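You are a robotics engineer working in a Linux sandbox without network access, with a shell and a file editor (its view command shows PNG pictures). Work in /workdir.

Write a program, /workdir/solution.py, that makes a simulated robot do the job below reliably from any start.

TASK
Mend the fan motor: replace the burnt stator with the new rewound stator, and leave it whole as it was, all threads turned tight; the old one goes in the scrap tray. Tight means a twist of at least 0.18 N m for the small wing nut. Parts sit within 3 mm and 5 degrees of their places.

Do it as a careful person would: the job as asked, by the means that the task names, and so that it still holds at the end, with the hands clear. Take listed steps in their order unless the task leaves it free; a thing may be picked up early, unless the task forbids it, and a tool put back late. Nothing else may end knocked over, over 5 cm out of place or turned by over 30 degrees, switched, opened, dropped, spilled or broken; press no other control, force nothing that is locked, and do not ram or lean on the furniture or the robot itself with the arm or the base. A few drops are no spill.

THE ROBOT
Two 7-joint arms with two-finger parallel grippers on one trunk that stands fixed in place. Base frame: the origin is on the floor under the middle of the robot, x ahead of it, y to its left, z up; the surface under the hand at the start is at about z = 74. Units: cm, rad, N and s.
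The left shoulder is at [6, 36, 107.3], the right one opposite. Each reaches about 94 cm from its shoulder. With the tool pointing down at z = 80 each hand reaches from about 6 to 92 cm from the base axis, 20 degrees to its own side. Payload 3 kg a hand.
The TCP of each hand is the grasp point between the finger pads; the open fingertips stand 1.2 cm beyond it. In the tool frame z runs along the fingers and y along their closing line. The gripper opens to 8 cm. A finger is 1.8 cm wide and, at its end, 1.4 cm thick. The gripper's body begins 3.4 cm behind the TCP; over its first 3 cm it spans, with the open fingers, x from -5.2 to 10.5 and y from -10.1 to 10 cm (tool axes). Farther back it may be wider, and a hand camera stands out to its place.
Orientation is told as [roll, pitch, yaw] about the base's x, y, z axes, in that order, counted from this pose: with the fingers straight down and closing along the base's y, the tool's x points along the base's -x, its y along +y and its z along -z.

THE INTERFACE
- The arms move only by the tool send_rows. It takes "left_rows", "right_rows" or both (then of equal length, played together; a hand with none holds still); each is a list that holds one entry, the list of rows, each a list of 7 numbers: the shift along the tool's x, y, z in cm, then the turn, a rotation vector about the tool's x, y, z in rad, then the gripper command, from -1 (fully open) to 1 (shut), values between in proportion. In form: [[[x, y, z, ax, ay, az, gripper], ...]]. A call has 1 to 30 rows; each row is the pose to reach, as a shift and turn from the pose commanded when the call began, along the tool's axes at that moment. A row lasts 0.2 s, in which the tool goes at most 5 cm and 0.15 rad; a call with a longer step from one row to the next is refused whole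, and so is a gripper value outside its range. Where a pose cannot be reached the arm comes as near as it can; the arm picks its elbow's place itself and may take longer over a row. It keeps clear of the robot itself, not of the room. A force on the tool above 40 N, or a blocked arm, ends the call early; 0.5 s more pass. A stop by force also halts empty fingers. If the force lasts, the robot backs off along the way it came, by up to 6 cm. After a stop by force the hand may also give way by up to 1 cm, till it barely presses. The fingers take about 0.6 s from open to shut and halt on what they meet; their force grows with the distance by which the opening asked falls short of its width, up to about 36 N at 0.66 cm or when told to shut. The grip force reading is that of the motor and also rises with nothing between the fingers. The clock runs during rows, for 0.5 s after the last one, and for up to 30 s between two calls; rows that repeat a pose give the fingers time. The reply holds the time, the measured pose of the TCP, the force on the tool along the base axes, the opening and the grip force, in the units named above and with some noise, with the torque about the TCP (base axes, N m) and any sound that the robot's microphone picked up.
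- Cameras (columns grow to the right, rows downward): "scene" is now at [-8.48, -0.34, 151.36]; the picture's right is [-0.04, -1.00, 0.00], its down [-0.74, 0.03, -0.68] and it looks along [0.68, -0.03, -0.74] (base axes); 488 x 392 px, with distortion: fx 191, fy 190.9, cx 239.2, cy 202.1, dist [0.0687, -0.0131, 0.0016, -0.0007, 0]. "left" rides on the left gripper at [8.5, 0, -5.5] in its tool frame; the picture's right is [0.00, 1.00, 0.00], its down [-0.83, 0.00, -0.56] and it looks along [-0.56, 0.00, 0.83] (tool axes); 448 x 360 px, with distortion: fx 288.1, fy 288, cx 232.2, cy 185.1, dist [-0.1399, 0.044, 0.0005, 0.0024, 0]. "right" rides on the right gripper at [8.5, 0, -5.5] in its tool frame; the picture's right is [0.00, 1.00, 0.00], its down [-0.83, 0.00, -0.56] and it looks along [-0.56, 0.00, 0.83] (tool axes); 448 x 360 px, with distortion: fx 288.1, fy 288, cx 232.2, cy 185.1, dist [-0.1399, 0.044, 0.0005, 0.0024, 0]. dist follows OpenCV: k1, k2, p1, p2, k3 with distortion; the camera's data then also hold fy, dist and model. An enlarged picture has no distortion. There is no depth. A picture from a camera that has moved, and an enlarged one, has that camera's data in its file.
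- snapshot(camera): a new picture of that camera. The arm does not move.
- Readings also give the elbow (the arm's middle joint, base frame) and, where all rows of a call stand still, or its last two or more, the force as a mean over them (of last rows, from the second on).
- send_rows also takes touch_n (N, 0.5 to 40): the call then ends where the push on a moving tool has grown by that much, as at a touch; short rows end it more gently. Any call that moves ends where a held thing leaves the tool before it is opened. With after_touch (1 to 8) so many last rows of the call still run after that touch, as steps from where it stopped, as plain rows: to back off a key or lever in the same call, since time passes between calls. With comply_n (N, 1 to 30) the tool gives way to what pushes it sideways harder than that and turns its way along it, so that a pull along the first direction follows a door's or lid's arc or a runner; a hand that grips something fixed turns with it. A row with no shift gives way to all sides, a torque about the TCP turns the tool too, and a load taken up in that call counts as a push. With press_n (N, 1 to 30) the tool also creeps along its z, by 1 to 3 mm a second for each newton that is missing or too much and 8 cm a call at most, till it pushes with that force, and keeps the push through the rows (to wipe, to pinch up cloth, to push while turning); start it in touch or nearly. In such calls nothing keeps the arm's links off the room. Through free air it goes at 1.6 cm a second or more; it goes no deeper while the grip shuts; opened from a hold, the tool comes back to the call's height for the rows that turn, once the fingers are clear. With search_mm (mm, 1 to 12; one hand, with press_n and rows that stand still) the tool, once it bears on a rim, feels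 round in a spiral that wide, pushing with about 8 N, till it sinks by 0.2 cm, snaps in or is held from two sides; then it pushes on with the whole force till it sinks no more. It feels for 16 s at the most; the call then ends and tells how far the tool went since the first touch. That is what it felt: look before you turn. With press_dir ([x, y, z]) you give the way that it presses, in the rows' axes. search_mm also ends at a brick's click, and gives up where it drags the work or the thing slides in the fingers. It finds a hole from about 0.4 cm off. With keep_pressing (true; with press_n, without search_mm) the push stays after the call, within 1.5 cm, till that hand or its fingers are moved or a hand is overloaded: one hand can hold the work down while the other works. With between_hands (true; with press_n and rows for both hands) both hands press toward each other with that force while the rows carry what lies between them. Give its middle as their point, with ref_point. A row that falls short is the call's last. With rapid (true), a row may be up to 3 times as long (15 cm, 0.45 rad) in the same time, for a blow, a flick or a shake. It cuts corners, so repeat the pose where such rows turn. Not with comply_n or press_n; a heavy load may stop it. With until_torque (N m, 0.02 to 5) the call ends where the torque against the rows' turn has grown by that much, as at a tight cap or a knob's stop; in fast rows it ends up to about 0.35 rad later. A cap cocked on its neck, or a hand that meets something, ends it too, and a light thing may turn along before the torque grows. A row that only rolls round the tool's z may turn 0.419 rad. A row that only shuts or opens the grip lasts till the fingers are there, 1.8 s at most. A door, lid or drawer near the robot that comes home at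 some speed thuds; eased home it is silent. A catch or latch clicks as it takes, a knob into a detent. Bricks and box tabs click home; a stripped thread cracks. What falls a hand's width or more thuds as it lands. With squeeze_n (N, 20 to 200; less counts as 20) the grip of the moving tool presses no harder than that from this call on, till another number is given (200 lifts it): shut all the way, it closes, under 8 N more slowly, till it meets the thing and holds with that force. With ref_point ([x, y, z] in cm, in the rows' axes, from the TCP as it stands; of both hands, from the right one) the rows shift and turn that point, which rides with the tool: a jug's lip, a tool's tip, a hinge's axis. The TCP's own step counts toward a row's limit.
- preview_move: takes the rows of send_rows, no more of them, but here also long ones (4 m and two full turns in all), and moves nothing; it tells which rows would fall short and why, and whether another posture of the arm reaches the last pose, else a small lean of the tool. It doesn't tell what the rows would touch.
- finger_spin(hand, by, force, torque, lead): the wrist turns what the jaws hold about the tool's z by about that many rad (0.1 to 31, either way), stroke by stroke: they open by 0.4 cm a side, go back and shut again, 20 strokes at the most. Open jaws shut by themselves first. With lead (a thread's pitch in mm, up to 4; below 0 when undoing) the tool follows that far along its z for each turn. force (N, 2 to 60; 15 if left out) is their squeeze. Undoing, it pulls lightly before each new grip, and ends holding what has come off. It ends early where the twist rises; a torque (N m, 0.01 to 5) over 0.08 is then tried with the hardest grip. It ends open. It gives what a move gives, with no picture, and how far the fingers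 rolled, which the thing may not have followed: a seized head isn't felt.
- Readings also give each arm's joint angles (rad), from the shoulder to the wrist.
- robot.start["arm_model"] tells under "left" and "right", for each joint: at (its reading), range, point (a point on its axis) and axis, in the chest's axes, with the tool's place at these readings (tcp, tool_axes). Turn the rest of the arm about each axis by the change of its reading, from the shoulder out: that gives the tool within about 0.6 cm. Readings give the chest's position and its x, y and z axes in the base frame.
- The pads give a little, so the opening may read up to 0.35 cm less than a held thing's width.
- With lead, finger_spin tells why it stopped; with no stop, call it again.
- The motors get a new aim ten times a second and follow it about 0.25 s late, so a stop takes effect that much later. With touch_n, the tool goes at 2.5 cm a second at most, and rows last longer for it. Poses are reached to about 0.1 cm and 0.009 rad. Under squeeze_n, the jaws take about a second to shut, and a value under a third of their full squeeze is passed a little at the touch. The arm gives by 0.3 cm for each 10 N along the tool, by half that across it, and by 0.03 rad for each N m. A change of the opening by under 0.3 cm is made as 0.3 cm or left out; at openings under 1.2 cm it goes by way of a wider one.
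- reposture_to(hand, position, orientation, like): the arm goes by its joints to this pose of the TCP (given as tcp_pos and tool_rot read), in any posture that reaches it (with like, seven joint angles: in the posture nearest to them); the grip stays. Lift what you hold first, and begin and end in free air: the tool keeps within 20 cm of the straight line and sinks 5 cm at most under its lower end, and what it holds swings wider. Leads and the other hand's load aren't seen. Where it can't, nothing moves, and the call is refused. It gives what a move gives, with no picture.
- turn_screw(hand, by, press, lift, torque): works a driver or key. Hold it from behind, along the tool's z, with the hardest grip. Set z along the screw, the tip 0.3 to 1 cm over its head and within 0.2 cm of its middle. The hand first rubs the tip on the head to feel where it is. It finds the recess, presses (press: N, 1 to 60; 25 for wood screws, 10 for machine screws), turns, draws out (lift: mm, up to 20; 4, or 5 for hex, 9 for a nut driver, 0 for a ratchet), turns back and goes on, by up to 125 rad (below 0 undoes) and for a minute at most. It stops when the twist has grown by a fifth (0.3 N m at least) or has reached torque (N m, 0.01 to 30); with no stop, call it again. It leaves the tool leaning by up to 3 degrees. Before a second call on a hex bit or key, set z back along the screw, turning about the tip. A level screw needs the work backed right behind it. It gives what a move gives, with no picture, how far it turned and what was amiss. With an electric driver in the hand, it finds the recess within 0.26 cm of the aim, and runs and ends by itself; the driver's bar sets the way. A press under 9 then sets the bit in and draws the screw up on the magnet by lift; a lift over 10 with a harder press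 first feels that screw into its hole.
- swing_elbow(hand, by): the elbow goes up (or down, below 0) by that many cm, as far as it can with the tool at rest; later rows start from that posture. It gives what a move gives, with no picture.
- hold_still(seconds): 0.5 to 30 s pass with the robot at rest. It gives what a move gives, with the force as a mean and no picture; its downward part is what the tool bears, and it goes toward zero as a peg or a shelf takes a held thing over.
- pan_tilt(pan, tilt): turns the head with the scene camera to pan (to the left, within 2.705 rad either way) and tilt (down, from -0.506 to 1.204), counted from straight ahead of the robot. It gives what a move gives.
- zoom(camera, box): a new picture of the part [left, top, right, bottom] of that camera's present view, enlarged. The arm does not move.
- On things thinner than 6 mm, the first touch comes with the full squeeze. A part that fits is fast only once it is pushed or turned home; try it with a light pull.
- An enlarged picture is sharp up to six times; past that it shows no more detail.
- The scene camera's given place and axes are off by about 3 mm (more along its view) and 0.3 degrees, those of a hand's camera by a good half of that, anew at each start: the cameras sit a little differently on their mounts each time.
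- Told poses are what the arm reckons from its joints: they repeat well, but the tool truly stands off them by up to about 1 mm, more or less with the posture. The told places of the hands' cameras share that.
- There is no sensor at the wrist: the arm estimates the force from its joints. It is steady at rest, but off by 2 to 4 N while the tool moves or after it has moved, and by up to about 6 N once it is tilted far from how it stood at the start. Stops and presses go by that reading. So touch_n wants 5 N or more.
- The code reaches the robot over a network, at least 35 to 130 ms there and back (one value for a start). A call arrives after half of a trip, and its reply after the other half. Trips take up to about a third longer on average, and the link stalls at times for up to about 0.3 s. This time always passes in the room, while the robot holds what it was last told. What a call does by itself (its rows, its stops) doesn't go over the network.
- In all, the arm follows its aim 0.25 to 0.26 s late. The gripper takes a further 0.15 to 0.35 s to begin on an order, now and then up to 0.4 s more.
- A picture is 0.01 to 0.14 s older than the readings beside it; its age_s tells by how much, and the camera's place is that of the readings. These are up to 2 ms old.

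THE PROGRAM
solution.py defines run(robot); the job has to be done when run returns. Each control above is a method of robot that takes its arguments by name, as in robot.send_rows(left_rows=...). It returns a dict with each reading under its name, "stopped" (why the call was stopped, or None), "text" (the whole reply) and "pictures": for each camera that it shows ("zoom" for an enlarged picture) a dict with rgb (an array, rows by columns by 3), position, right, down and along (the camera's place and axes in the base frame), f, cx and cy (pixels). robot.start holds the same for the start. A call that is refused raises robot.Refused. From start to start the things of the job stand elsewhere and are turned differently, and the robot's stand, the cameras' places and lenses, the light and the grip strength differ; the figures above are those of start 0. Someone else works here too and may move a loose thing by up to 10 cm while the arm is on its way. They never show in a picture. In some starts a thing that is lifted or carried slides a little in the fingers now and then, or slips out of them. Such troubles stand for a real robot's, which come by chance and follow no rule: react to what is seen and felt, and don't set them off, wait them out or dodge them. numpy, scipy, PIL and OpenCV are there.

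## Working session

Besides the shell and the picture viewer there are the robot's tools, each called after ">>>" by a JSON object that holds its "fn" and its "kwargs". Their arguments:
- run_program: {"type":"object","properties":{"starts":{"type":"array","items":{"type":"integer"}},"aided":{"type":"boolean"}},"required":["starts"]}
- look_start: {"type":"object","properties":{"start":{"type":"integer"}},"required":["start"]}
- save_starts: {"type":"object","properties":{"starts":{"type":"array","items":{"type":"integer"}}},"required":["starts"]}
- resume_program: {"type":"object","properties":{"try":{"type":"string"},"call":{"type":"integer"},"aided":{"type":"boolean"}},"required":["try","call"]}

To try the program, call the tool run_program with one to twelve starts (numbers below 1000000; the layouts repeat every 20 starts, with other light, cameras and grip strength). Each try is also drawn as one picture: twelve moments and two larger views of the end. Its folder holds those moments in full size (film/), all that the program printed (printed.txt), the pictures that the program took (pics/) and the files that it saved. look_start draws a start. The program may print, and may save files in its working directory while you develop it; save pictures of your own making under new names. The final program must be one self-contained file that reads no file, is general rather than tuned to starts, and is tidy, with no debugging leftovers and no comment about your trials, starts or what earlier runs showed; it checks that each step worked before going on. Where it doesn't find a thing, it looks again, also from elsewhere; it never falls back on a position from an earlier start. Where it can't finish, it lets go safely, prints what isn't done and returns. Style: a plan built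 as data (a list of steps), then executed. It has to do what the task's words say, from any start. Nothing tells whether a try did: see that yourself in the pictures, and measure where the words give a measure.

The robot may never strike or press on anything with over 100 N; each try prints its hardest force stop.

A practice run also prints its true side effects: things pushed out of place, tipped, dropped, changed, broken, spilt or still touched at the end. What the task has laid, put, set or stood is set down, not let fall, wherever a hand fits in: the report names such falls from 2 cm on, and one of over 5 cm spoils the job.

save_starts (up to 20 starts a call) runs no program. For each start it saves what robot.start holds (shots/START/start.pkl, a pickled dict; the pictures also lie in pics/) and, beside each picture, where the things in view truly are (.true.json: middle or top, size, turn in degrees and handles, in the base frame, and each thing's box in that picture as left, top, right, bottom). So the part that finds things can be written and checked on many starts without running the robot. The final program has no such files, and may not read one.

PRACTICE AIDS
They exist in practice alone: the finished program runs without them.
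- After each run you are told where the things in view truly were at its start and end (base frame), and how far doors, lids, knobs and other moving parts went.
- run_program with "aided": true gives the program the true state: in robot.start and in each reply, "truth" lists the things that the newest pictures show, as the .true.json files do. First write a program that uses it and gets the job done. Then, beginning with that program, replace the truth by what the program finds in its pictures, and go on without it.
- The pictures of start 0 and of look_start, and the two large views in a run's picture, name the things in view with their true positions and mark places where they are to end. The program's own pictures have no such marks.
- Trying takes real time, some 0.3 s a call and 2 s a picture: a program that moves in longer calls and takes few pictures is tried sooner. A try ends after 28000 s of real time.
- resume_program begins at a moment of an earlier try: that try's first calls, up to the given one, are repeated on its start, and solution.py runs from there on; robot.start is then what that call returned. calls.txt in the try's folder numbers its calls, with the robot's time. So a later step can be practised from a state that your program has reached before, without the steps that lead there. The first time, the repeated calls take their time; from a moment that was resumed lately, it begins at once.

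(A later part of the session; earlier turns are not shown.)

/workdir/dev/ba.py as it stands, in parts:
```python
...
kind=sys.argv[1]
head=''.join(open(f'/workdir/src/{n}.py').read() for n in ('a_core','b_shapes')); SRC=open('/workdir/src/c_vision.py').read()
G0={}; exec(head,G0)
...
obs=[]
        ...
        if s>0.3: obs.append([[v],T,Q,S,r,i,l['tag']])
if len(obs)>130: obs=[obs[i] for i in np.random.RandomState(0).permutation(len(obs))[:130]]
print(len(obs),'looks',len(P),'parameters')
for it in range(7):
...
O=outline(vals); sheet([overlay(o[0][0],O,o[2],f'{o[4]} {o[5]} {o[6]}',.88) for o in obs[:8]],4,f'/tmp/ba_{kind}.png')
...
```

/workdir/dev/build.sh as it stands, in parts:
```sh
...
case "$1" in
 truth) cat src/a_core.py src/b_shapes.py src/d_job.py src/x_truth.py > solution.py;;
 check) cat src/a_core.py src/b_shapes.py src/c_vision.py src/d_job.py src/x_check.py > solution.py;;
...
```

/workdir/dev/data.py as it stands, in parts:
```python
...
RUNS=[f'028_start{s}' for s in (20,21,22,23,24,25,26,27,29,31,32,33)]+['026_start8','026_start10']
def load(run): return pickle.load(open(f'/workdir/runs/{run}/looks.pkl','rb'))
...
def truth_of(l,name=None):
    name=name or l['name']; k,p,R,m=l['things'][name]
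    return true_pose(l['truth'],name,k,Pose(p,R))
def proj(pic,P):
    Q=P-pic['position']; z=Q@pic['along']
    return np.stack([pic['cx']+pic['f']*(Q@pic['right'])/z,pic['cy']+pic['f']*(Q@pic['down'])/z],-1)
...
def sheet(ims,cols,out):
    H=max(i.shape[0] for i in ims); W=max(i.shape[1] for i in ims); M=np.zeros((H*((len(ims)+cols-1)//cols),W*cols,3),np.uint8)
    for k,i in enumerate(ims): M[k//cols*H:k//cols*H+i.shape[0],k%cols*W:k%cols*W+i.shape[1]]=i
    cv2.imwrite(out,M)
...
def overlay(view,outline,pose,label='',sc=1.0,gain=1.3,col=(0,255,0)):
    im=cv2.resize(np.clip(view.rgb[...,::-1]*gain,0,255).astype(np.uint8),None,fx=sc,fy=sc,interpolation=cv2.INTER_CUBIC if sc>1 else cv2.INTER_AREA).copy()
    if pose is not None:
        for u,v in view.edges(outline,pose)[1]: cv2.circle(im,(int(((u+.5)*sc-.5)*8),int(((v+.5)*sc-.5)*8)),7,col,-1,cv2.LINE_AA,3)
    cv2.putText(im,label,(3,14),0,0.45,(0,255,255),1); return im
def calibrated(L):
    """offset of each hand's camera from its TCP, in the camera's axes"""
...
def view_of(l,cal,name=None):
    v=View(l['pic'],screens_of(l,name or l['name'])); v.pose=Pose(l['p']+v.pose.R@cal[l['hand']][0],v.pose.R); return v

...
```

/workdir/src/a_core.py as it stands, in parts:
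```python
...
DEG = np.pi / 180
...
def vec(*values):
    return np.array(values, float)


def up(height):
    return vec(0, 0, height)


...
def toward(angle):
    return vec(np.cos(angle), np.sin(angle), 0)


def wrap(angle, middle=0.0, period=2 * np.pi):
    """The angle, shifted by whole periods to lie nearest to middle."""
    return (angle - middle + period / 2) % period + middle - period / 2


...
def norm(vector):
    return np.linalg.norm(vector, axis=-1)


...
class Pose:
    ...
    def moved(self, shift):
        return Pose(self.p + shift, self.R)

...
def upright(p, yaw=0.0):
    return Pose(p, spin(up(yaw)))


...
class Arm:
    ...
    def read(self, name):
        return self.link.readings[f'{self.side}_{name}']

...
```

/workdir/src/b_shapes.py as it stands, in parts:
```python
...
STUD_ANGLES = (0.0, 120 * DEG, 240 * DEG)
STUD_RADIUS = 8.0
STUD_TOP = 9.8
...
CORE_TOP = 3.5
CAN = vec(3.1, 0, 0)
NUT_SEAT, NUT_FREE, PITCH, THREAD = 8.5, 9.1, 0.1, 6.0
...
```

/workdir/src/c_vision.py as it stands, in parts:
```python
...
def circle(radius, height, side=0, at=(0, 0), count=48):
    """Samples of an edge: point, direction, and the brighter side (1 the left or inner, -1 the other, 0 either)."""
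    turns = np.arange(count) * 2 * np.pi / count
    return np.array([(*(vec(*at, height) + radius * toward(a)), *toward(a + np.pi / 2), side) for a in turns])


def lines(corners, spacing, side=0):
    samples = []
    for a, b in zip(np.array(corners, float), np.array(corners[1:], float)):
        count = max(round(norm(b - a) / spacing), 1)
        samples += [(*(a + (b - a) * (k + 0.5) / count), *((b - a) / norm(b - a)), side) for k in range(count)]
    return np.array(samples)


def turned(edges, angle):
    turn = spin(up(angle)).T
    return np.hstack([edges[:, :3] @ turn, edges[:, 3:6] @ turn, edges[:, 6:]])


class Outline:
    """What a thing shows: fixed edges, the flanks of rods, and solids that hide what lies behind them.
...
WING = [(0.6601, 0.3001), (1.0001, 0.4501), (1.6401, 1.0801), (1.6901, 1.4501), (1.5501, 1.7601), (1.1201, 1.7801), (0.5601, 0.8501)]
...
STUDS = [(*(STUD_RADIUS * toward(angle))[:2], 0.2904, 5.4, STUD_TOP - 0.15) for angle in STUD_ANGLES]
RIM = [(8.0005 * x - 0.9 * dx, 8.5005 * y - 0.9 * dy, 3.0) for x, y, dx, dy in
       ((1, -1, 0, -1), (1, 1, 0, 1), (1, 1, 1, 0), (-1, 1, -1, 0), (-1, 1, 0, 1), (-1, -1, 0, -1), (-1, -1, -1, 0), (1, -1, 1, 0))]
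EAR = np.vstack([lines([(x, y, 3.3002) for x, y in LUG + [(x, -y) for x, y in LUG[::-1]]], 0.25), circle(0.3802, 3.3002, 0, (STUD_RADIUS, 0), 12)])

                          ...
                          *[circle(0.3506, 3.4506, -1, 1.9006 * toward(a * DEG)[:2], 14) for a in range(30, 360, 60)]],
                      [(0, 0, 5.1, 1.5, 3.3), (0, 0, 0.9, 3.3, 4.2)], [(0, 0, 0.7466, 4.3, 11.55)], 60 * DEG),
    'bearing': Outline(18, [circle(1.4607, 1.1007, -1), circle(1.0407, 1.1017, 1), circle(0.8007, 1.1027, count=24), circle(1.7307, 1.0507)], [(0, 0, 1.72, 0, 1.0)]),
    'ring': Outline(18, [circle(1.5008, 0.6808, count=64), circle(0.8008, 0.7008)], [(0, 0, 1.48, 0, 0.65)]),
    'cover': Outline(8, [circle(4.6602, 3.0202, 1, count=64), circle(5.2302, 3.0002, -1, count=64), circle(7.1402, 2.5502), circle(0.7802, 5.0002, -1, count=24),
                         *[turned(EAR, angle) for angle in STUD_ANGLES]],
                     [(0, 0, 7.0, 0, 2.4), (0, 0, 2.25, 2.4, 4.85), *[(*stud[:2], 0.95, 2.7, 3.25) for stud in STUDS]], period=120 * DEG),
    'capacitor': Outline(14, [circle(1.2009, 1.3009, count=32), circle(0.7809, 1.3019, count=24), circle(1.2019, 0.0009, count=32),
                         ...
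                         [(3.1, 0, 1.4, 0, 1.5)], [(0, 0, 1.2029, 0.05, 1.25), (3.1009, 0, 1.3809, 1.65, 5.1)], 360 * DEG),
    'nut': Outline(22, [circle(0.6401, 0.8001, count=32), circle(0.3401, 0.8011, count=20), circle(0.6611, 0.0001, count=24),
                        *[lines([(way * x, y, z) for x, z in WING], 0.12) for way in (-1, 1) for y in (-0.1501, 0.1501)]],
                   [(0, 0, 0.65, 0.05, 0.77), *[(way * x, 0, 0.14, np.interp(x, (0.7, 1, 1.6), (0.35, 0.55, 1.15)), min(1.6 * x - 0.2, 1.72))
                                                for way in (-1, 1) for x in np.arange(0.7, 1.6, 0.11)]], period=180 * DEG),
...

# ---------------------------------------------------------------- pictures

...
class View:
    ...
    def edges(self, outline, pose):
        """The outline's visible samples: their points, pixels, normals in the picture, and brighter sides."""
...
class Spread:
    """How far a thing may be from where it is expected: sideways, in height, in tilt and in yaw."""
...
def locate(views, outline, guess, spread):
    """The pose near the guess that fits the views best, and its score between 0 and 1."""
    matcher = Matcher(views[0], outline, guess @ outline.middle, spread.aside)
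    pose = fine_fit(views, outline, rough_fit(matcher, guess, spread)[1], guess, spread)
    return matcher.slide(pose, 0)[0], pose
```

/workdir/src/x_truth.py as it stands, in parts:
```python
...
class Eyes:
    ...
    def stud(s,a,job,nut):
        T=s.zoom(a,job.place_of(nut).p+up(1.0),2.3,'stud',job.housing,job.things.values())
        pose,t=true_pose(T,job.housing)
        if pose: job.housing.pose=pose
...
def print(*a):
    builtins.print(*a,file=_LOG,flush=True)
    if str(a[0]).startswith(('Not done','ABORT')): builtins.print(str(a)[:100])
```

View /tmp/a.png

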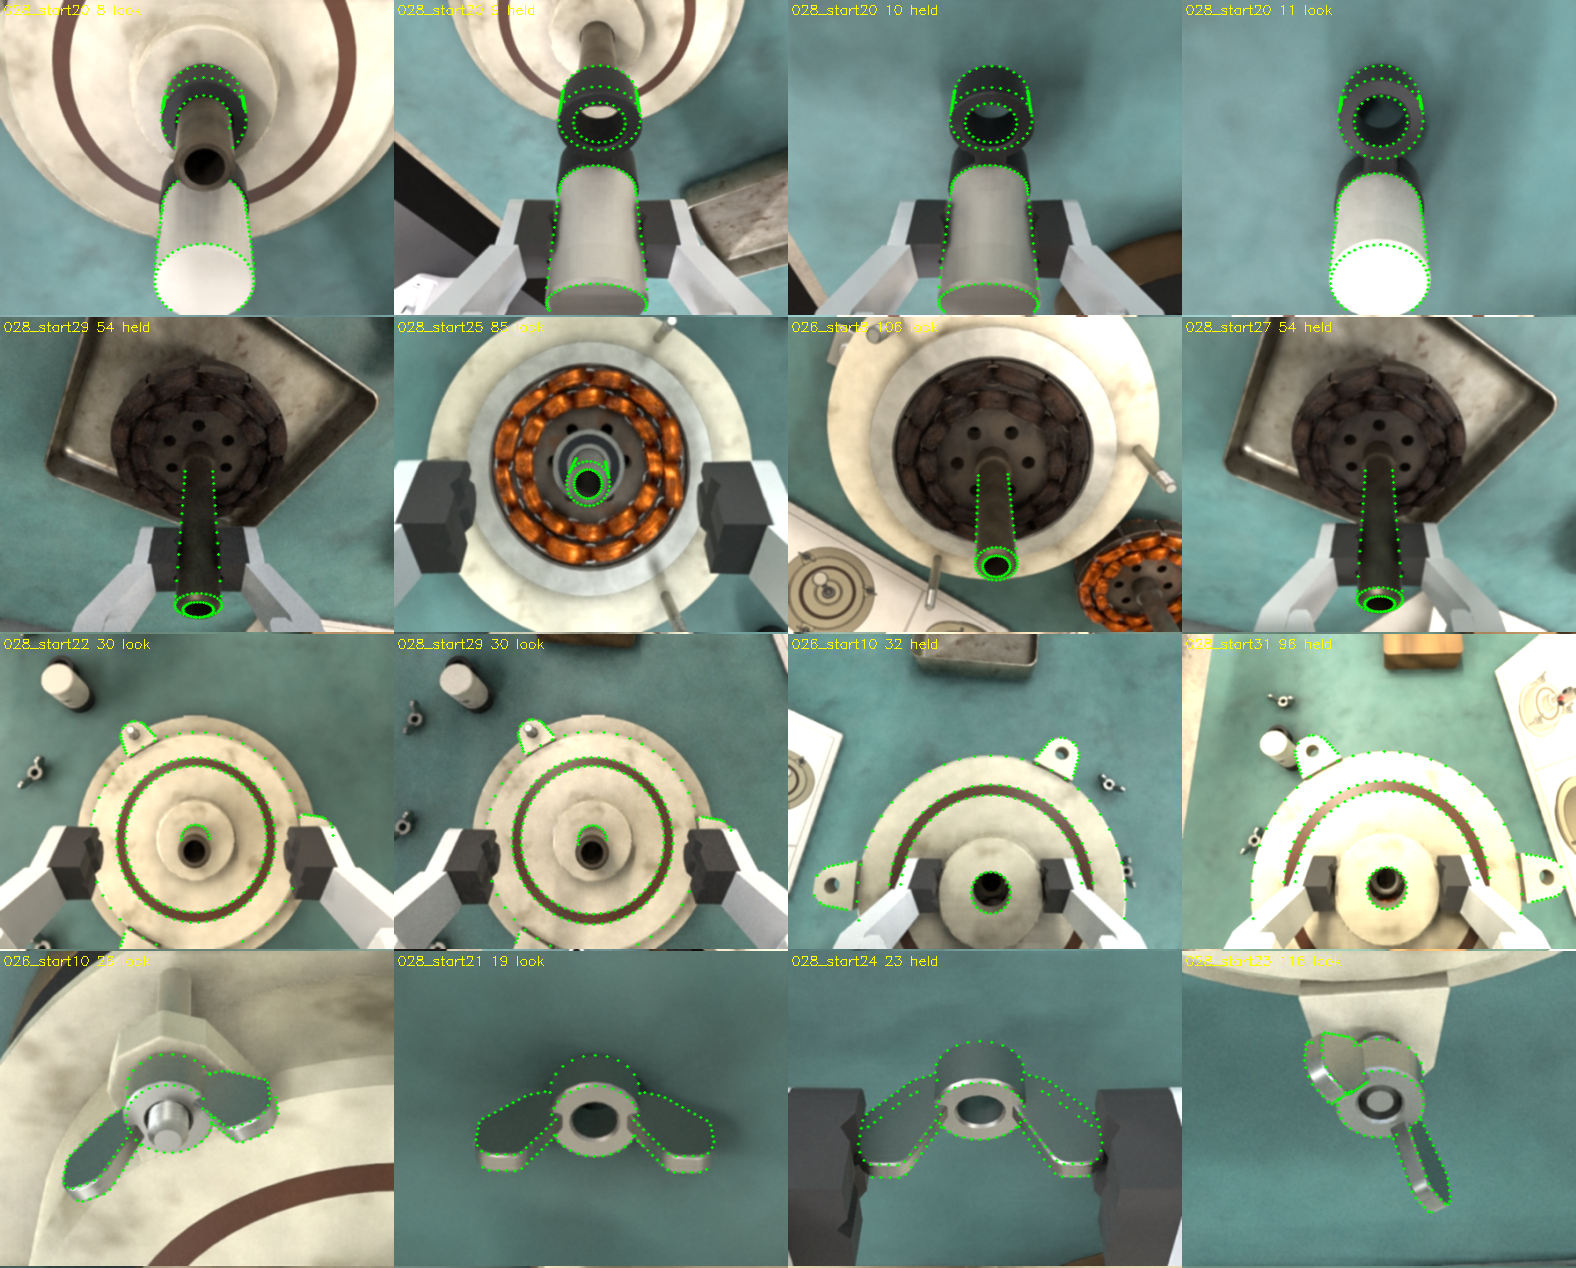

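```bash
cd /workdir; python3 - <<'E'
s=open('src/c_vision.py').read()
s=s.replace("[(0, 0, 5.1, 1.5, 3.3), (0, 0, 0.9, 3.3, 4.2)]","[(0, 0, 5.1, 1.5, 2.6), (0, 0, 0.9, 2.6, 4.2)]")
s=s.replace("[circle(1.4607, 1.1007, -1), circle(1.0407, 1.1017, 1), circle(0.8007, 1.1027, count=24), circle(1.7307, 1.0507)], [(0, 0, 1.72, 0, 1.0)]","[circle(1.4607, 1.1, -1), circle(1.0407, 1.1, 1), circle(0.8007, 1.1, count=24), circle(1.7307, 1.05)], [(0, 0, 1.7, 0, 1.0)]")
s=s.replace("[circle(1.5008, 0.6808, count=64), circle(0.8008, 0.7008)]","[circle(1.5008, 0.68, count=64), circle(0.8008, 0.7)]")
s=s.replace("circle(0.3802, 3.3002, 0,","circle(0.3802, 3.3012, 0,").replace("0.95, 2.7, 3.25)","0.85, 2.7, 3.1)")
s=s.replace("(0, 0, 0.65, 0.05, 0.77)","(0, 0, 0.65, 0.05, 0.7)").replace("circle(0.3401, 0.8011, count=20)","circle(0.3401, 0.8001, count=20)")
s=s.replace("(8.0005 * x - 0.9 * dx, 8.5005 * y - 0.9 * dy, 3.0)","(8.0005 * x - 0.9 * dx, 8.5005 * y - 0.9 * dy, 3.0005)")
open('src/c_vision.py','w').write(s)
s=open('dev/ba.py').read()
s=s.replace("""if len(obs)>130: obs=[obs[i] for i in np.random.RandomState(0).permutation(len(obs))[:130]]
""","""if len(obs)>110: obs=[obs[i] for i in np.random.RandomState(0).permutation(len(obs))[:110]]
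extra=[]
for r in RUNS if kind not in('fingers','stud') else []:
    L=load(r)['looks']; cal=calibrated(L)
    for i,l in enumerate(L):
        for name,(k,p,R,m) in l.get('things',{}).items():
            if k!=kind or name==l['name'] or (m and kind not in('capacitor','cover','nut')): continue
            T,t=truth_of(l,name)
            if T is None or t['tilt']>3 or norm(T.p-p)>.5: continue
            pic=l['pic']; uv=proj(pic,T@O.edges[:,:3]); z=(T.p-pic['position'])@pic['along']
            if z>0 and pic['f']/z>.6*O.detail and ((uv>0)&(uv<(448,360))).all(1).mean()>.8: extra.append((r,i,name,T,t,l,cal))
n=0
for j in np.random.RandomState(0).permutation(len(extra)):
    r,i,name,T,t,l,cal=extra[j]; v=view_of(l,cal,name); S=Spread(.18,.18,2*max(t['tilt'],.4),2 if O.period else 0)
    s,Q=locate([v],O,T,Spread(.3,.2,S.tilt/DEG,S.yaw/DEG))
    if s>0.3: obs.insert(0 if n<4 else len(obs),[[v],T,Q,S,r,i,'x']); n+=1
    if n>=50: break
""")
open('dev/ba.py','w').write(s)
E
(for k in housing stator bearing ring tray; do echo == $k; python3 dev/ba.py $k; done > /tmp/ba1.txt &) ; for k in cover capacitor nut; do echo == $k; python3 dev/ba.py $k; done; sleep 15; cat /tmp/ba1.txt; python3 - <<'E'
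import cv2,numpy as np
cv2.imwrite('/tmp/a.png',np.vstack([cv2.imread(f'/tmp/ba_{k}.png')[:317] for k in ('capacitor','stator','bearing','housing')]))
E
```

```text
== cover
160 looks 16 parameters
0 mean [-0.012 -0.015 -0.135 -0.025  0.066 -0.05 ] std [0.063 0.058 0.056 0.122 0.183 0.254] score [0.69 0.82 0.92]
6 mean [-0.013 -0.007 -0.001  0.01  -0.052 -0.047] std [0.06  0.059 0.045 0.168 0.179 0.212] score [0.7  0.85 0.93]
0.3802->0.375(0.001); 0.4202->0.391(0.003); 0.7802->0.835(0.001); 0.8802->0.901(0.002); 1.1502->1.159(0.002); 2.5502->2.527(0.011); 3.0002->3.033(0.010); 3.0202->3.041(0.010); 3.3002->3.197(0.010); 3.3012->3.205(0.007); 4.6602->4.605(0.002); 5.0002->4.933(0.010); 5.2302->5.189(0.002); 7.1402->7.096(0.004); 8.6002->8.402(0.005); 9.0002->8.903(0.004)
== capacitor
160 looks 13 parameters
0 mean [-0.005 -0.066 -0.08   0.899 -0.135  0.021] std [0.063 0.056 0.056 1.359 0.903 0.471] score [0.55 0.67 0.8 ]
6 mean [ 0.007 -0.082 -0.002  1.132 -0.272  0.008] std [0.068 0.051 0.05  1.319 1.017 0.571] score [0.61 0.71 0.82]
0.0009->0.067(0.012); 0.7809->0.756(0.001); 1.2009->1.237(0.001); 1.2019->1.232(0.001); 1.2029->1.227(0.001); 1.3009->1.209(0.011); 1.3019->1.396(0.011); 1.3209->1.310(0.001); 1.3809->1.352(0.001); 1.4309->1.355(0.001); 1.5809->1.476(0.010); 3.1009->3.048(0.003); 5.2009->5.138(0.009)
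== nut
160 looks 20 parameters
0 mean [-0.008 -0.001 -0.014  0.005 -0.02  -0.045] std [0.059 0.064 0.033 0.072 0.062 0.339] score [0.39 0.5  0.62]
6 mean [ 0.002 -0.009 -0.001 -0.03  -0.046  0.003] std [0.051 0.051 0.036 0.151 0.171 0.367] score [0.42 0.55 0.69]
0.0001->0.015(0.010); 0.1501->0.143(0.000); 0.3001->0.188(0.050); 0.3401->0.341(0.001); 0.4501->0.293(0.011); 0.5601->0.539(0.077); 0.6401->0.648(0.001); 0.6601->0.703(0.142); 0.6611->0.685(0.001); 0.8001->0.753(0.010); 0.8501->0.863(0.129); 1.0001->1.010(0.005); 1.0801->0.941(0.010); 1.1201->1.052(0.002); 1.4501->1.464(0.011); 1.5501->1.524(0.003); 1.6401->1.663(0.002); 1.6901->1.676(0.002); 1.7601->1.710(0.009); 1.7801->1.725(0.009)
== housing
120 looks 7 parameters
0 mean [-0.006 -0.008 -0.023  0.043  0.023 -0.007] std [0.046 0.057 0.05  0.168 0.159 0.276] score [0.38 0.72 0.8 ]
6 mean [-0.001 -0.014 -0.002  0.065  0.049 -0.047] std [0.048 0.062 0.049 0.297 0.203 0.27 ] score [0.4  0.73 0.81]
0.2004->0.191(0.001); 0.2904->0.286(0.000); 5.2504->5.203(0.011); 5.2804->5.363(0.001); 5.9504->5.802(0.009); 8.9704->8.980(0.003); 9.8004->9.736(0.008)
== stator
127 looks 8 parameters
0 mean [-0.133 -0.021 -0.015 -0.057  0.808 -0.041] std [0.104 0.128 0.068 0.636 0.602 0.26 ] score [0.4  0.6  0.75]
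6 mean [ 0.005 -0.014 -0.003 -0.094 -0.125 -0.056] std [0.046 0.05  0.053 0.229 0.234 0.321] score [0.53 0.76 0.82]
0.3506->0.347(0.000); 0.4906->0.481(0.001); 0.7456->0.747(0.001); 0.7466->0.746(0.001); 1.9006->1.927(0.002); 11.5806->11.554(0.011); 11.7006->11.681(0.011); 3.4506->2.845(0.017)
== bearing
110 looks 4 parameters
0 mean [-0.015 -0.039 -0.023  0.585 -0.04   0.   ] std [0.037 0.057 0.053 0.628 0.242 0.001] score [0.71 0.8  0.88]
6 mean [-0.015 -0.039 -0.026  1.3   -0.026 -0.   ] std [0.037 0.056 0.084 1.291 0.559 0.003] score [0.72 0.81 0.88]
0.8007->0.813(0.001); 1.0407->1.042(0.001); 1.4607->1.468(0.001); 1.7307->1.723(0.001)
== ring
110 looks 2 parameters
0 mean [-0.013 -0.007 -0.086  0.01  -0.004 -0.   ] std [0.045 0.056 0.051 0.087 0.056 0.   ] score [0.71 0.79 0.87]
6 mean [-0.01  -0.01  -0.013  0.104  0.02  -0.   ] std [0.046 0.059 0.047 0.237 0.138 0.   ] score [0.72 0.79 0.87]
0.8008->0.777(0.000); 1.5008->1.494(0.001)
== tray
36 looks 3 parameters
0 mean [ 0.04   0.027 -0.43  -0.389  0.015  0.043] std [0.051 0.076 0.068 0.252 0.321 0.148] score [0.73 0.8  0.82]
6 mean [ 0.031  0.005 -0.002 -0.155  0.151  0.084] std [0.052 0.075 0.068 0.378 0.362 0.143] score [0.75 0.81 0.84]
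3.0005->2.608(0.032); 8.0005->7.988(0.011); 8.5005->8.463(0.012)
```

View /tmp/a.png

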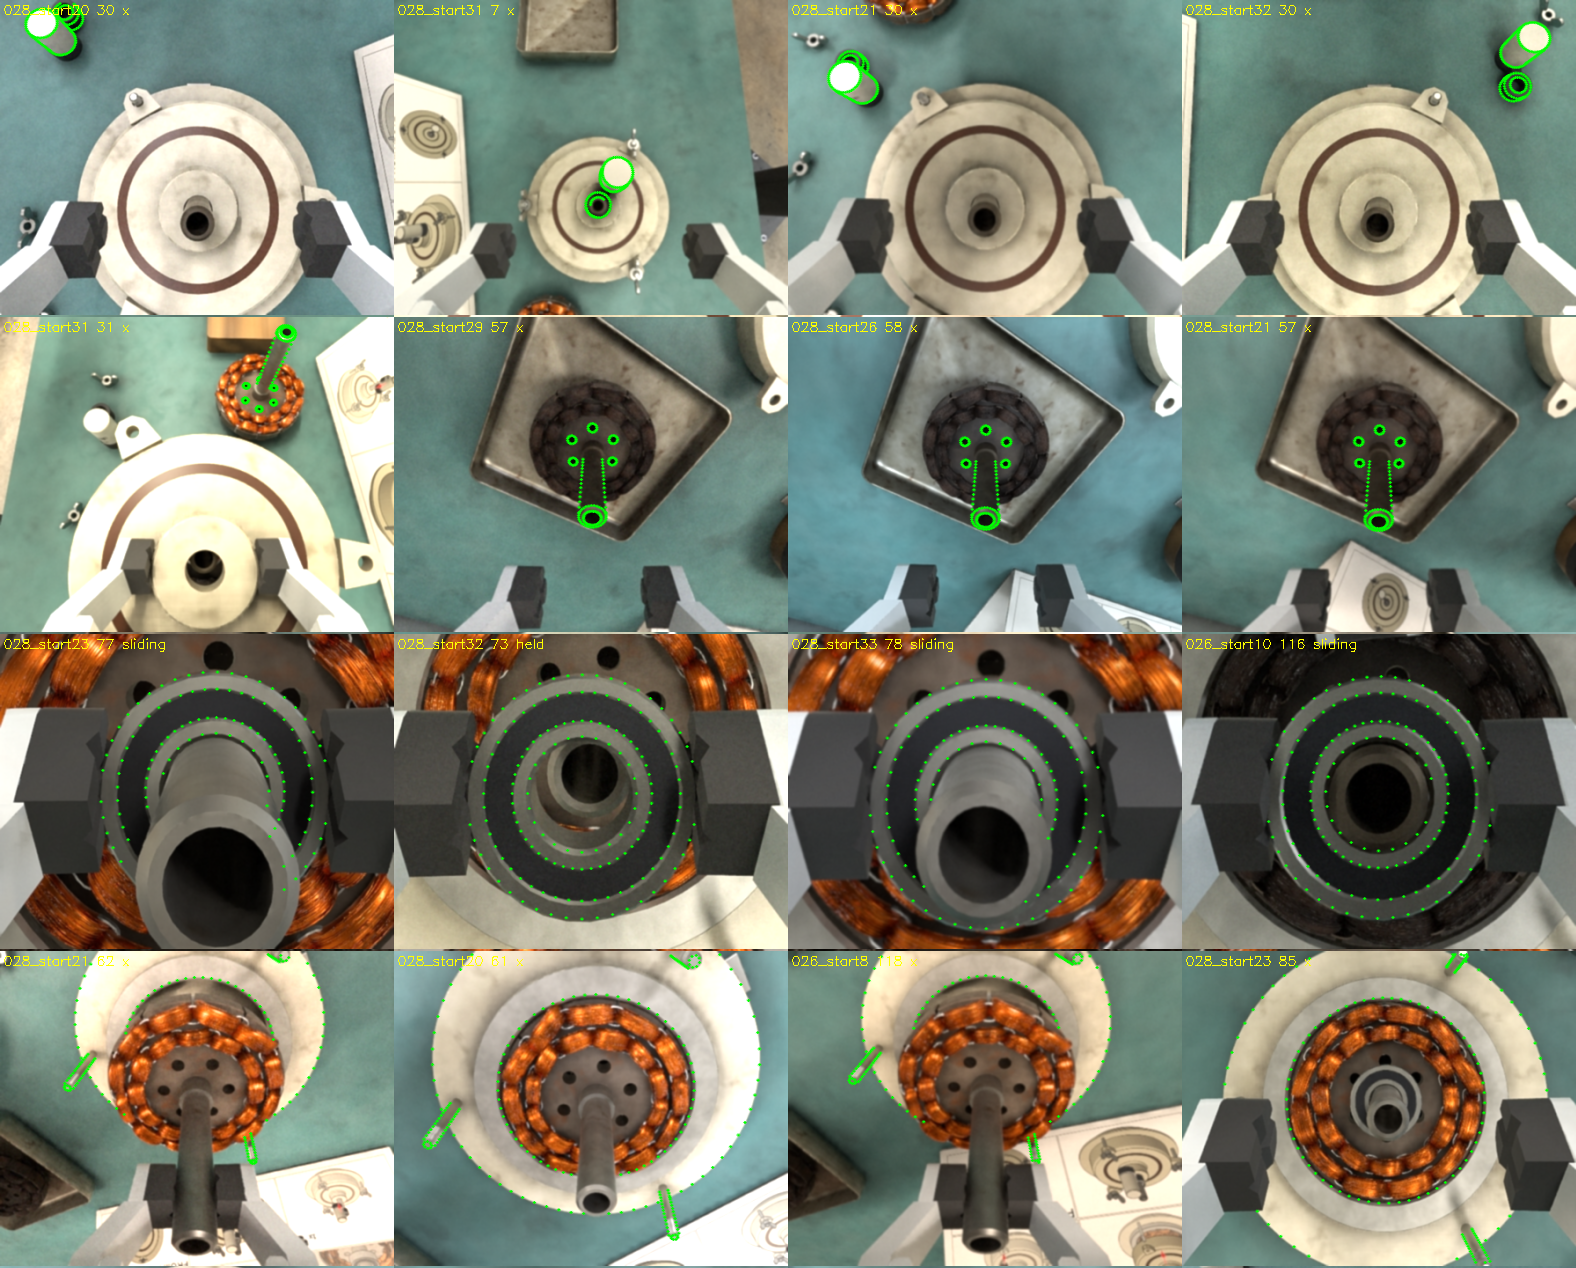

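```bash
cd /workdir; python3 - <<'E'
import re
s=open('src/c_vision.py').read()
a=s.index('WING = '); b=s.index('# ---------------------------------------------------------------- pictures')
s=s[:a]+'''WING = [(0.7, 0.19), (1.01, 0.29), (1.66, 0.94), (1.675, 1.46), (1.525, 1.71), (1.05, 1.725), (0.54, 0.86)]
LUG = [(7.05, 1.16), (8.4, 0.9), (8.9, 0.39)]
PAD = [(0.9, 4.91, 0.7), (0.9, 4.91, -0.55), (0.9, 4.79, -0.55), (0.9, 3.88, -1.49)]
STUDS = [(*(STUD_RADIUS * toward(angle))[:2], 0.29, 5.4, STUD_TOP - 0.15) for angle in STUD_ANGLES]
RIM = [(7.99 * x - 0.9 * dx, 8.46 * y - 0.9 * dy, 2.6) for x, y, dx, dy in
       ((1, -1, 0, -1), (1, 1, 0, 1), (1, 1, 1, 0), (-1, 1, -1, 0), (-1, 1, 0, 1), (-1, -1, 0, -1), (-1, -1, -1, 0), (1, -1, 1, 0))]
EAR = np.vstack([lines([(x, y, 3.2) for x, y in LUG + [(x, -y) for x, y in LUG[::-1]]], 0.25), circle(0.375, 3.2, 0, (STUD_RADIUS, 0), 12)])

OUTLINES = {
    'housing': Outline(7, [circle(8.98, 5.2, count=64), circle(5.36, 5.8, -1, count=64), *[circle(0.19, 9.74, 0, stud[:2], 8) for stud in STUDS]],
                       [(0, 0, 8.9, 1, 5.15)], STUDS, 120 * DEG),
    'stator': Outline(8, [circle(0.481, 11.68, -1, count=32), circle(0.747, 11.55, count=32),
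                          *[circle(0.35, 2.85, -1, 1.927 * toward(a * DEG)[:2], 14) for a in range(30, 360, 60)]],
                      [(0, 0, 5.1, 1.5, 2.8), (0, 0, 0.9, 2.8, 4.2)], [(0, 0, 0.746, 4.3, 11.53)], 60 * DEG),
    'bearing': Outline(18, [circle(1.468, 1.1, -1), circle(1.042, 1.1, 1), circle(0.813, 1.1, count=24), circle(1.723, 1.05)], [(0, 0, 1.7, 0, 1.0)]),
    'ring': Outline(18, [circle(1.494, 0.68, count=64), circle(0.777, 0.7)], [(0, 0, 1.48, 0, 0.65)]),
    'cover': Outline(8, [circle(4.605, 3.04, 1, count=64), circle(5.19, 3.035, -1, count=64), circle(7.1, 2.53), circle(0.835, 4.93, -1, count=24),
                         *[turned(EAR, angle) for angle in STUD_ANGLES]],
                     [(0, 0, 7.0, 0, 2.4), (0, 0, 2.25, 2.4, 4.85), *[(*stud[:2], 0.85, 2.7, 3.1) for stud in STUDS]], period=120 * DEG),
    'capacitor': Outline(14, [circle(1.237, 1.21, count=32), circle(0.756, 1.4, count=24), circle(1.232, 0.07, count=32),
                              circle(1.355, 1.48, 1, (3.05, 0)), circle(1.31, 5.14, 0, (3.05, 0))],
                         [(3.05, 0, 1.35, 0, 1.45)], [(0, 0, 1.227, 0.1, 1.2), (3.05, 0, 1.352, 1.6, 5.1)], 360 * DEG),
    'nut': Outline(22, [circle(0.648, 0.755, count=32), circle(0.341, 0.755, count=20), circle(0.685, 0.015, count=24),
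                        *[lines([(way * x, y, z) for x, z in WING], 0.12) for way in (-1, 1) for y in (-0.143, 0.143)]],
                   [(0, 0, 0.66, 0.05, 0.72), *[(way * x, 0, 0.14, np.interp(x, (0.7, 1, 1.6), (0.25, 0.35, 1.0)), min(1.7 * x - 0.2, 1.67))
                                                for way in (-1, 1) for x in np.arange(0.7, 1.6, 0.11)]], period=180 * DEG),
    'stud': Outline(30, [circle(0.199, 1.29, count=24), circle(0.397, 0, -1, count=24)], rods=[(0, 0, 0.299, 0.05, 1.15)]),
    'tray': Outline(4, [lines(RIM + RIM[:1], 0.5)], period=180 * DEG),
    'fingers': Outline(20, [lines([(x, way * y, z) for x, y, z in PAD], 0.06, way) for way in (-1, 1)]),
}


'''+s[b:]
open('src/c_vision.py','w').write(s)
s=open('src/b_shapes.py').read()
s=s.replace("CAN = vec(3.1, 0, 0)","CAN = vec(3.05, 0, 0)")
open('src/b_shapes.py','w').write(s)
E
python3 - <<'E'
exec(open('/workdir/dev/data.py').read())
ims=[]
for r in RUNS[:6]:
    L=load(r)['looks']; ims+=[cv2.resize(np.ascontiguousarray(L[i]['pic']['rgb'][...,::-1]),(400,321)) for i in (4,5)]
sheet(ims,4,'/tmp/a.png')
E
```

```text
(no output)
```

View /tmp/a.png

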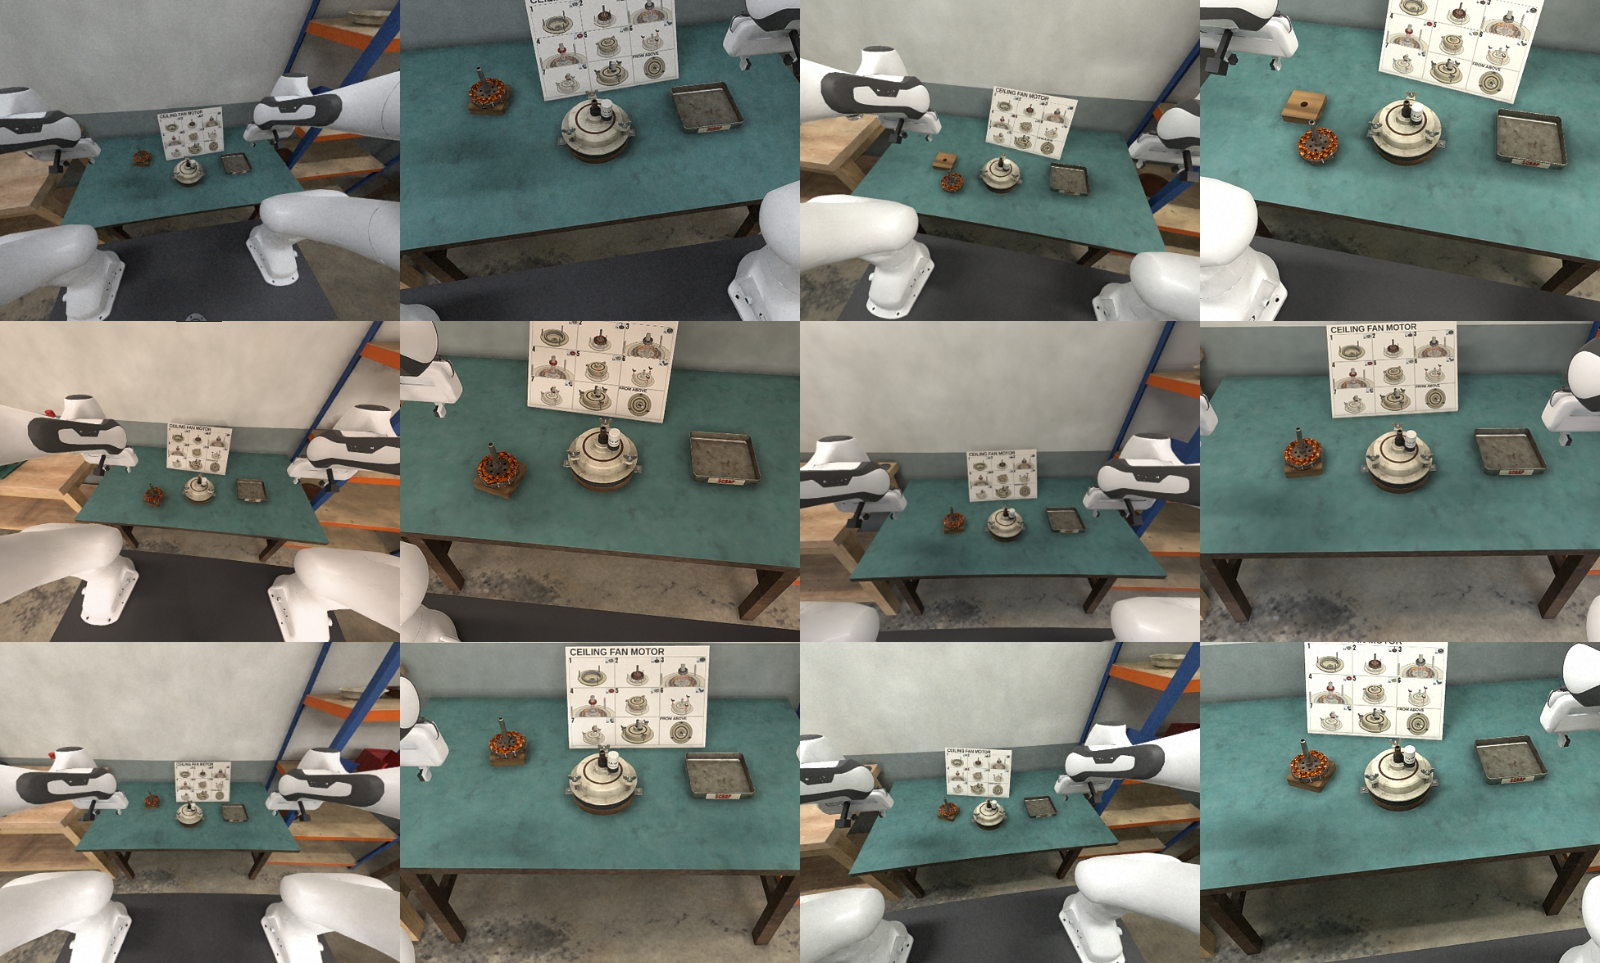

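```bash
cd /workdir; cat > dev/evalm.py <<'E'
"""locate on all recorded looks: errors and scores"""
exec(open('/workdir/dev/data.py').read())
import time,collections
from multiprocessing import Pool
cv2.setNumThreads(1)
SP=dict(look=Spread(1.0,0.3,3,12),held=Spread(0.6,0.7,8,8),spun=Spread(1.5,0.7,1,90),sliding=Spread(0.4,2.0,3,0),stud=Spread(1.5,.2,.5,0),survey=Spread(2,1.5,1,60))
def work(r):
    L=load(r)['looks']; cal=calibrated(L); out=[]; rs=np.random.RandomState(1)
    for i,l in enumerate(L):
        tag=l['tag']
        if tag not in SP: continue
        name='cover' if tag=='survey' else l['name']; k,p,R,m=l['things'][name]; G=Pose(p,R)
        T,t=truth_of(l,name)
        if T is None: continue
        v=view_of(l,cal,name)
        if tag=='stud':
            k='stud'; T=min((T@upright(8*toward(a)+up(8.5)) for a in STUD_ANGLES),key=lambda q:norm(q.p-l['p'])); G=T
        if k=='nut' and m and tag=='look': tag='spun'
        S=SP[tag]; O=OUTLINES[k]
        G=G.moved(vec(*(rs.uniform(-.4,.4,2)*S.aside),0)).turned(rs.uniform(-.5,.5)*S.yaw)
        t0=time.time(); s,Q=locate([v],O,G,S); dt=time.time()-t0
        neg=locate([v],O,T.moved((2.2*S.aside+.5)*toward(rs.uniform(0,7))),S)[0]
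        out.append((k,tag,r,i,s,neg,*(Q.p-T.p),Q.tilt/DEG-t['tilt'],wrap(Q.yaw-T.yaw,0,O.period)/DEG if O.period else 0,dt,t['tilt']))
    return out
with Pool(2) as P: A=sum(P.map(work,RUNS),[])
g=collections.defaultdict(list)
for a in A: g[a[:2]].append(a)
for key,v in sorted(g.items()):
    x=np.array([a[4:] for a in v]); f=lambda a:' '.join(f'{b:.2f}' for b in a)
    print(f'{key[0]:9s} {key[1]:7s} n={len(v):3d} score {f(np.percentile(x[:,0],[0,5,50]))} neg {f(np.percentile(x[:,1],[50,95,100]))} xy {f(np.percentile(norm(x[:,2:4]),[50,95,100]))} z {f(np.percentile(x[:,4],[0,50,100]))} tilt {f(np.percentile(x[:,5],[0,50,100]))} yaw {abs(x[:,6]).max():.1f} t {x[:,7].mean():.2f}')
print([(a[0],a[1],a[2][-2:],a[3],round(a[4],2),np.round(a[6:9],2).tolist(),a[-1]) for a in A if norm(vec(*a[6:9]))>.35][:30])
E
time python3 dev/evalm.py
```

```text
bearing   held    n=116 score 0.51 0.54 0.83 neg 0.12 0.27 0.35 xy 0.06 0.12 0.14 z -0.17 -0.09 0.08 tilt -1.50 2.66 4.28 yaw 0.0 t 0.03
bearing   look    n= 66 score 0.76 0.80 0.85 neg 0.13 0.27 0.32 xy 0.06 0.14 0.16 z -0.18 0.22 0.35 tilt -0.89 0.48 0.90 yaw 0.0 t 0.04
bearing   sliding n=328 score 0.26 0.71 0.78 neg 0.26 0.47 0.76 xy 0.07 0.13 0.28 z -1.23 -0.03 1.06 tilt -18.79 -0.69 1.35 yaw 0.0 t 0.04
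capacitor held    n= 70 score 0.58 0.61 0.66 neg 0.31 0.70 0.73 xy 0.07 0.14 0.19 z -0.19 0.06 0.18 tilt 0.44 1.91 2.64 yaw 0.8 t 0.23
capacitor look    n= 53 score 0.72 0.73 0.77 neg 0.33 0.41 0.43 xy 0.08 0.17 0.18 z -0.08 -0.00 0.13 tilt -1.81 0.91 1.57 yaw 0.6 t 0.11
cover     held    n= 71 score 0.78 0.82 0.88 neg 0.33 0.89 0.90 xy 0.07 0.14 0.18 z -0.10 0.02 0.07 tilt -0.56 0.20 0.60 yaw 0.8 t 0.13
cover     look    n= 56 score 0.04 0.84 0.89 neg 0.20 0.28 0.30 xy 0.06 0.14 5.71 z -0.10 -0.00 0.07 tilt 0.02 0.18 0.41 yaw 4.8 t 0.07
cover     survey  n= 28 score 0.69 0.70 0.73 neg 0.17 0.20 0.21 xy 0.10 0.18 0.18 z -0.15 -0.02 0.05 tilt 0.01 0.08 0.19 yaw 0.2 t 1.41
housing   look    n= 72 score 0.31 0.33 0.74 neg 0.26 0.65 0.72 xy 0.07 0.16 0.19 z -0.06 0.03 0.20 tilt 0.03 0.36 1.73 yaw 9.3 t 0.08
nut       held    n=207 score 0.50 0.54 0.60 neg 0.16 0.53 0.68 xy 0.07 0.14 0.19 z -0.15 -0.03 0.08 tilt -0.80 0.63 2.29 yaw 2.3 t 0.18
nut       look    n= 80 score 0.54 0.57 0.64 neg 0.09 0.16 0.35 xy 0.05 0.12 0.14 z -0.07 -0.02 0.04 tilt 0.10 0.55 1.05 yaw 1.2 t 0.09
nut       spun    n=314 score 0.25 0.43 0.57 neg 0.14 0.32 0.49 xy 0.05 0.12 0.93 z -0.22 0.01 0.46 tilt 0.00 0.10 0.47 yaw 7.2 t 1.39
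ring      held    n= 64 score 0.66 0.72 0.79 neg 0.12 0.20 0.30 xy 0.06 0.12 0.14 z -0.14 -0.06 0.01 tilt -0.01 1.38 5.29 yaw 0.0 t 0.03
ring      look    n= 54 score 0.68 0.72 0.82 neg 0.10 0.26 0.33 xy 0.07 0.11 0.12 z -0.10 0.01 0.08 tilt 0.04 0.21 0.57 yaw 0.0 t 0.03
stator    held    n= 76 score 0.71 0.72 0.76 neg 0.38 0.56 0.78 xy 0.08 0.14 0.16 z -0.15 -0.03 0.06 tilt -0.46 0.25 0.97 yaw 1.0 t 0.07
stator    look    n=114 score 0.37 0.47 0.77 neg 0.18 0.29 0.37 xy 0.07 0.16 0.29 z -0.11 -0.00 0.10 tilt 0.02 0.16 1.34 yaw 28.1 t 0.05
stud      stud    n=113 score 0.47 0.50 0.61 neg 0.00 0.27 0.32 xy 0.07 0.13 0.16 z -0.07 0.00 0.06 tilt 0.00 0.04 0.09 yaw 0.0 t 0.04
tray      look    n= 28 score 0.80 0.80 0.83 neg 0.83 0.85 0.85 xy 0.11 0.22 0.23 z -0.17 -0.08 0.07 tilt 0.14 0.67 1.87 yaw 0.7 t 0.04
[('bearing', 'look', '22', 38, 0.85, [-0.04, -0.11, 0.34], 0), ('bearing', 'sliding', '25', 42, 0.46, [-0.18, 0.22, -1.23], 10), ('bearing', 'sliding', '25', 43, 0.26, [-0.01, 0.0, 1.06], 19), ('bearing', 'sliding', '25', 44, 0.44, [-0.2, 0.07, -1.11], 13), ('bearing', 'look', '26', 38, 0.83, [0.03, -0.05, 0.35], 0), ('cover', 'look', '29', 95, 0.04, [2.27, 5.24, -0.04], 0), ('bearing', 'look', '33', 38, 0.84, [0.02, -0.13, 0.35], 0), ('bearing', 'sliding', 't8', 134, 0.83, [0.01, -0.04, 0.37], 3), ('nut', 'spun', 't8', 174, 0.51, [-0.15, -0.28, 0.46], 0), ('nut', 'spun', 't8', 191, 0.25, [-0.92, -0.09, 0.08], 0)]
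real	8m18.018s
user	16m8.669s
sys	0m2.508s
```

```bash
cd /workdir; cat > /tmp/v1.py <<'E'
exec(open('/workdir/dev/data.py').read())
ims=[]
def show(r,i,S,name=None,gain=1.3):
    L=load(r)['looks']; cal=calibrated(L); l=L[i]; name=name or l['name']; k,p,R,m=l['things'][name]; T,t=truth_of(l,name); v=view_of(l,cal,name)
    s,Q=locate([v],OUTLINES[k],Pose(p,R),S); ims.append(overlay(v,OUTLINES[k],Q,f'{r[-2:]} {i} {s:.2f} {np.round(Q.p-T.p,2)} g{np.round(p-T.p,1)}',.88,gain))
S=Spread(1,.3,3,12)
for a in (('028_start22',38),('028_start20',66),('028_start20',67),('028_start20',79)): show(*a,S,gain=1.8)
for a in (('028_start20',56),('028_start20',63),('028_start20',132),('028_start20',133)): show(*a,S)
for a in (('026_start8',174),('026_start8',191)): show(*a,Spread(1.5,.7,1,90))
for a in (('028_start20',81),('028_start20',88)): show(*a,S)
sheet(ims,4,'/tmp/a.png')
E
python3 /tmp/v1.py
```

```text
(no output)
```

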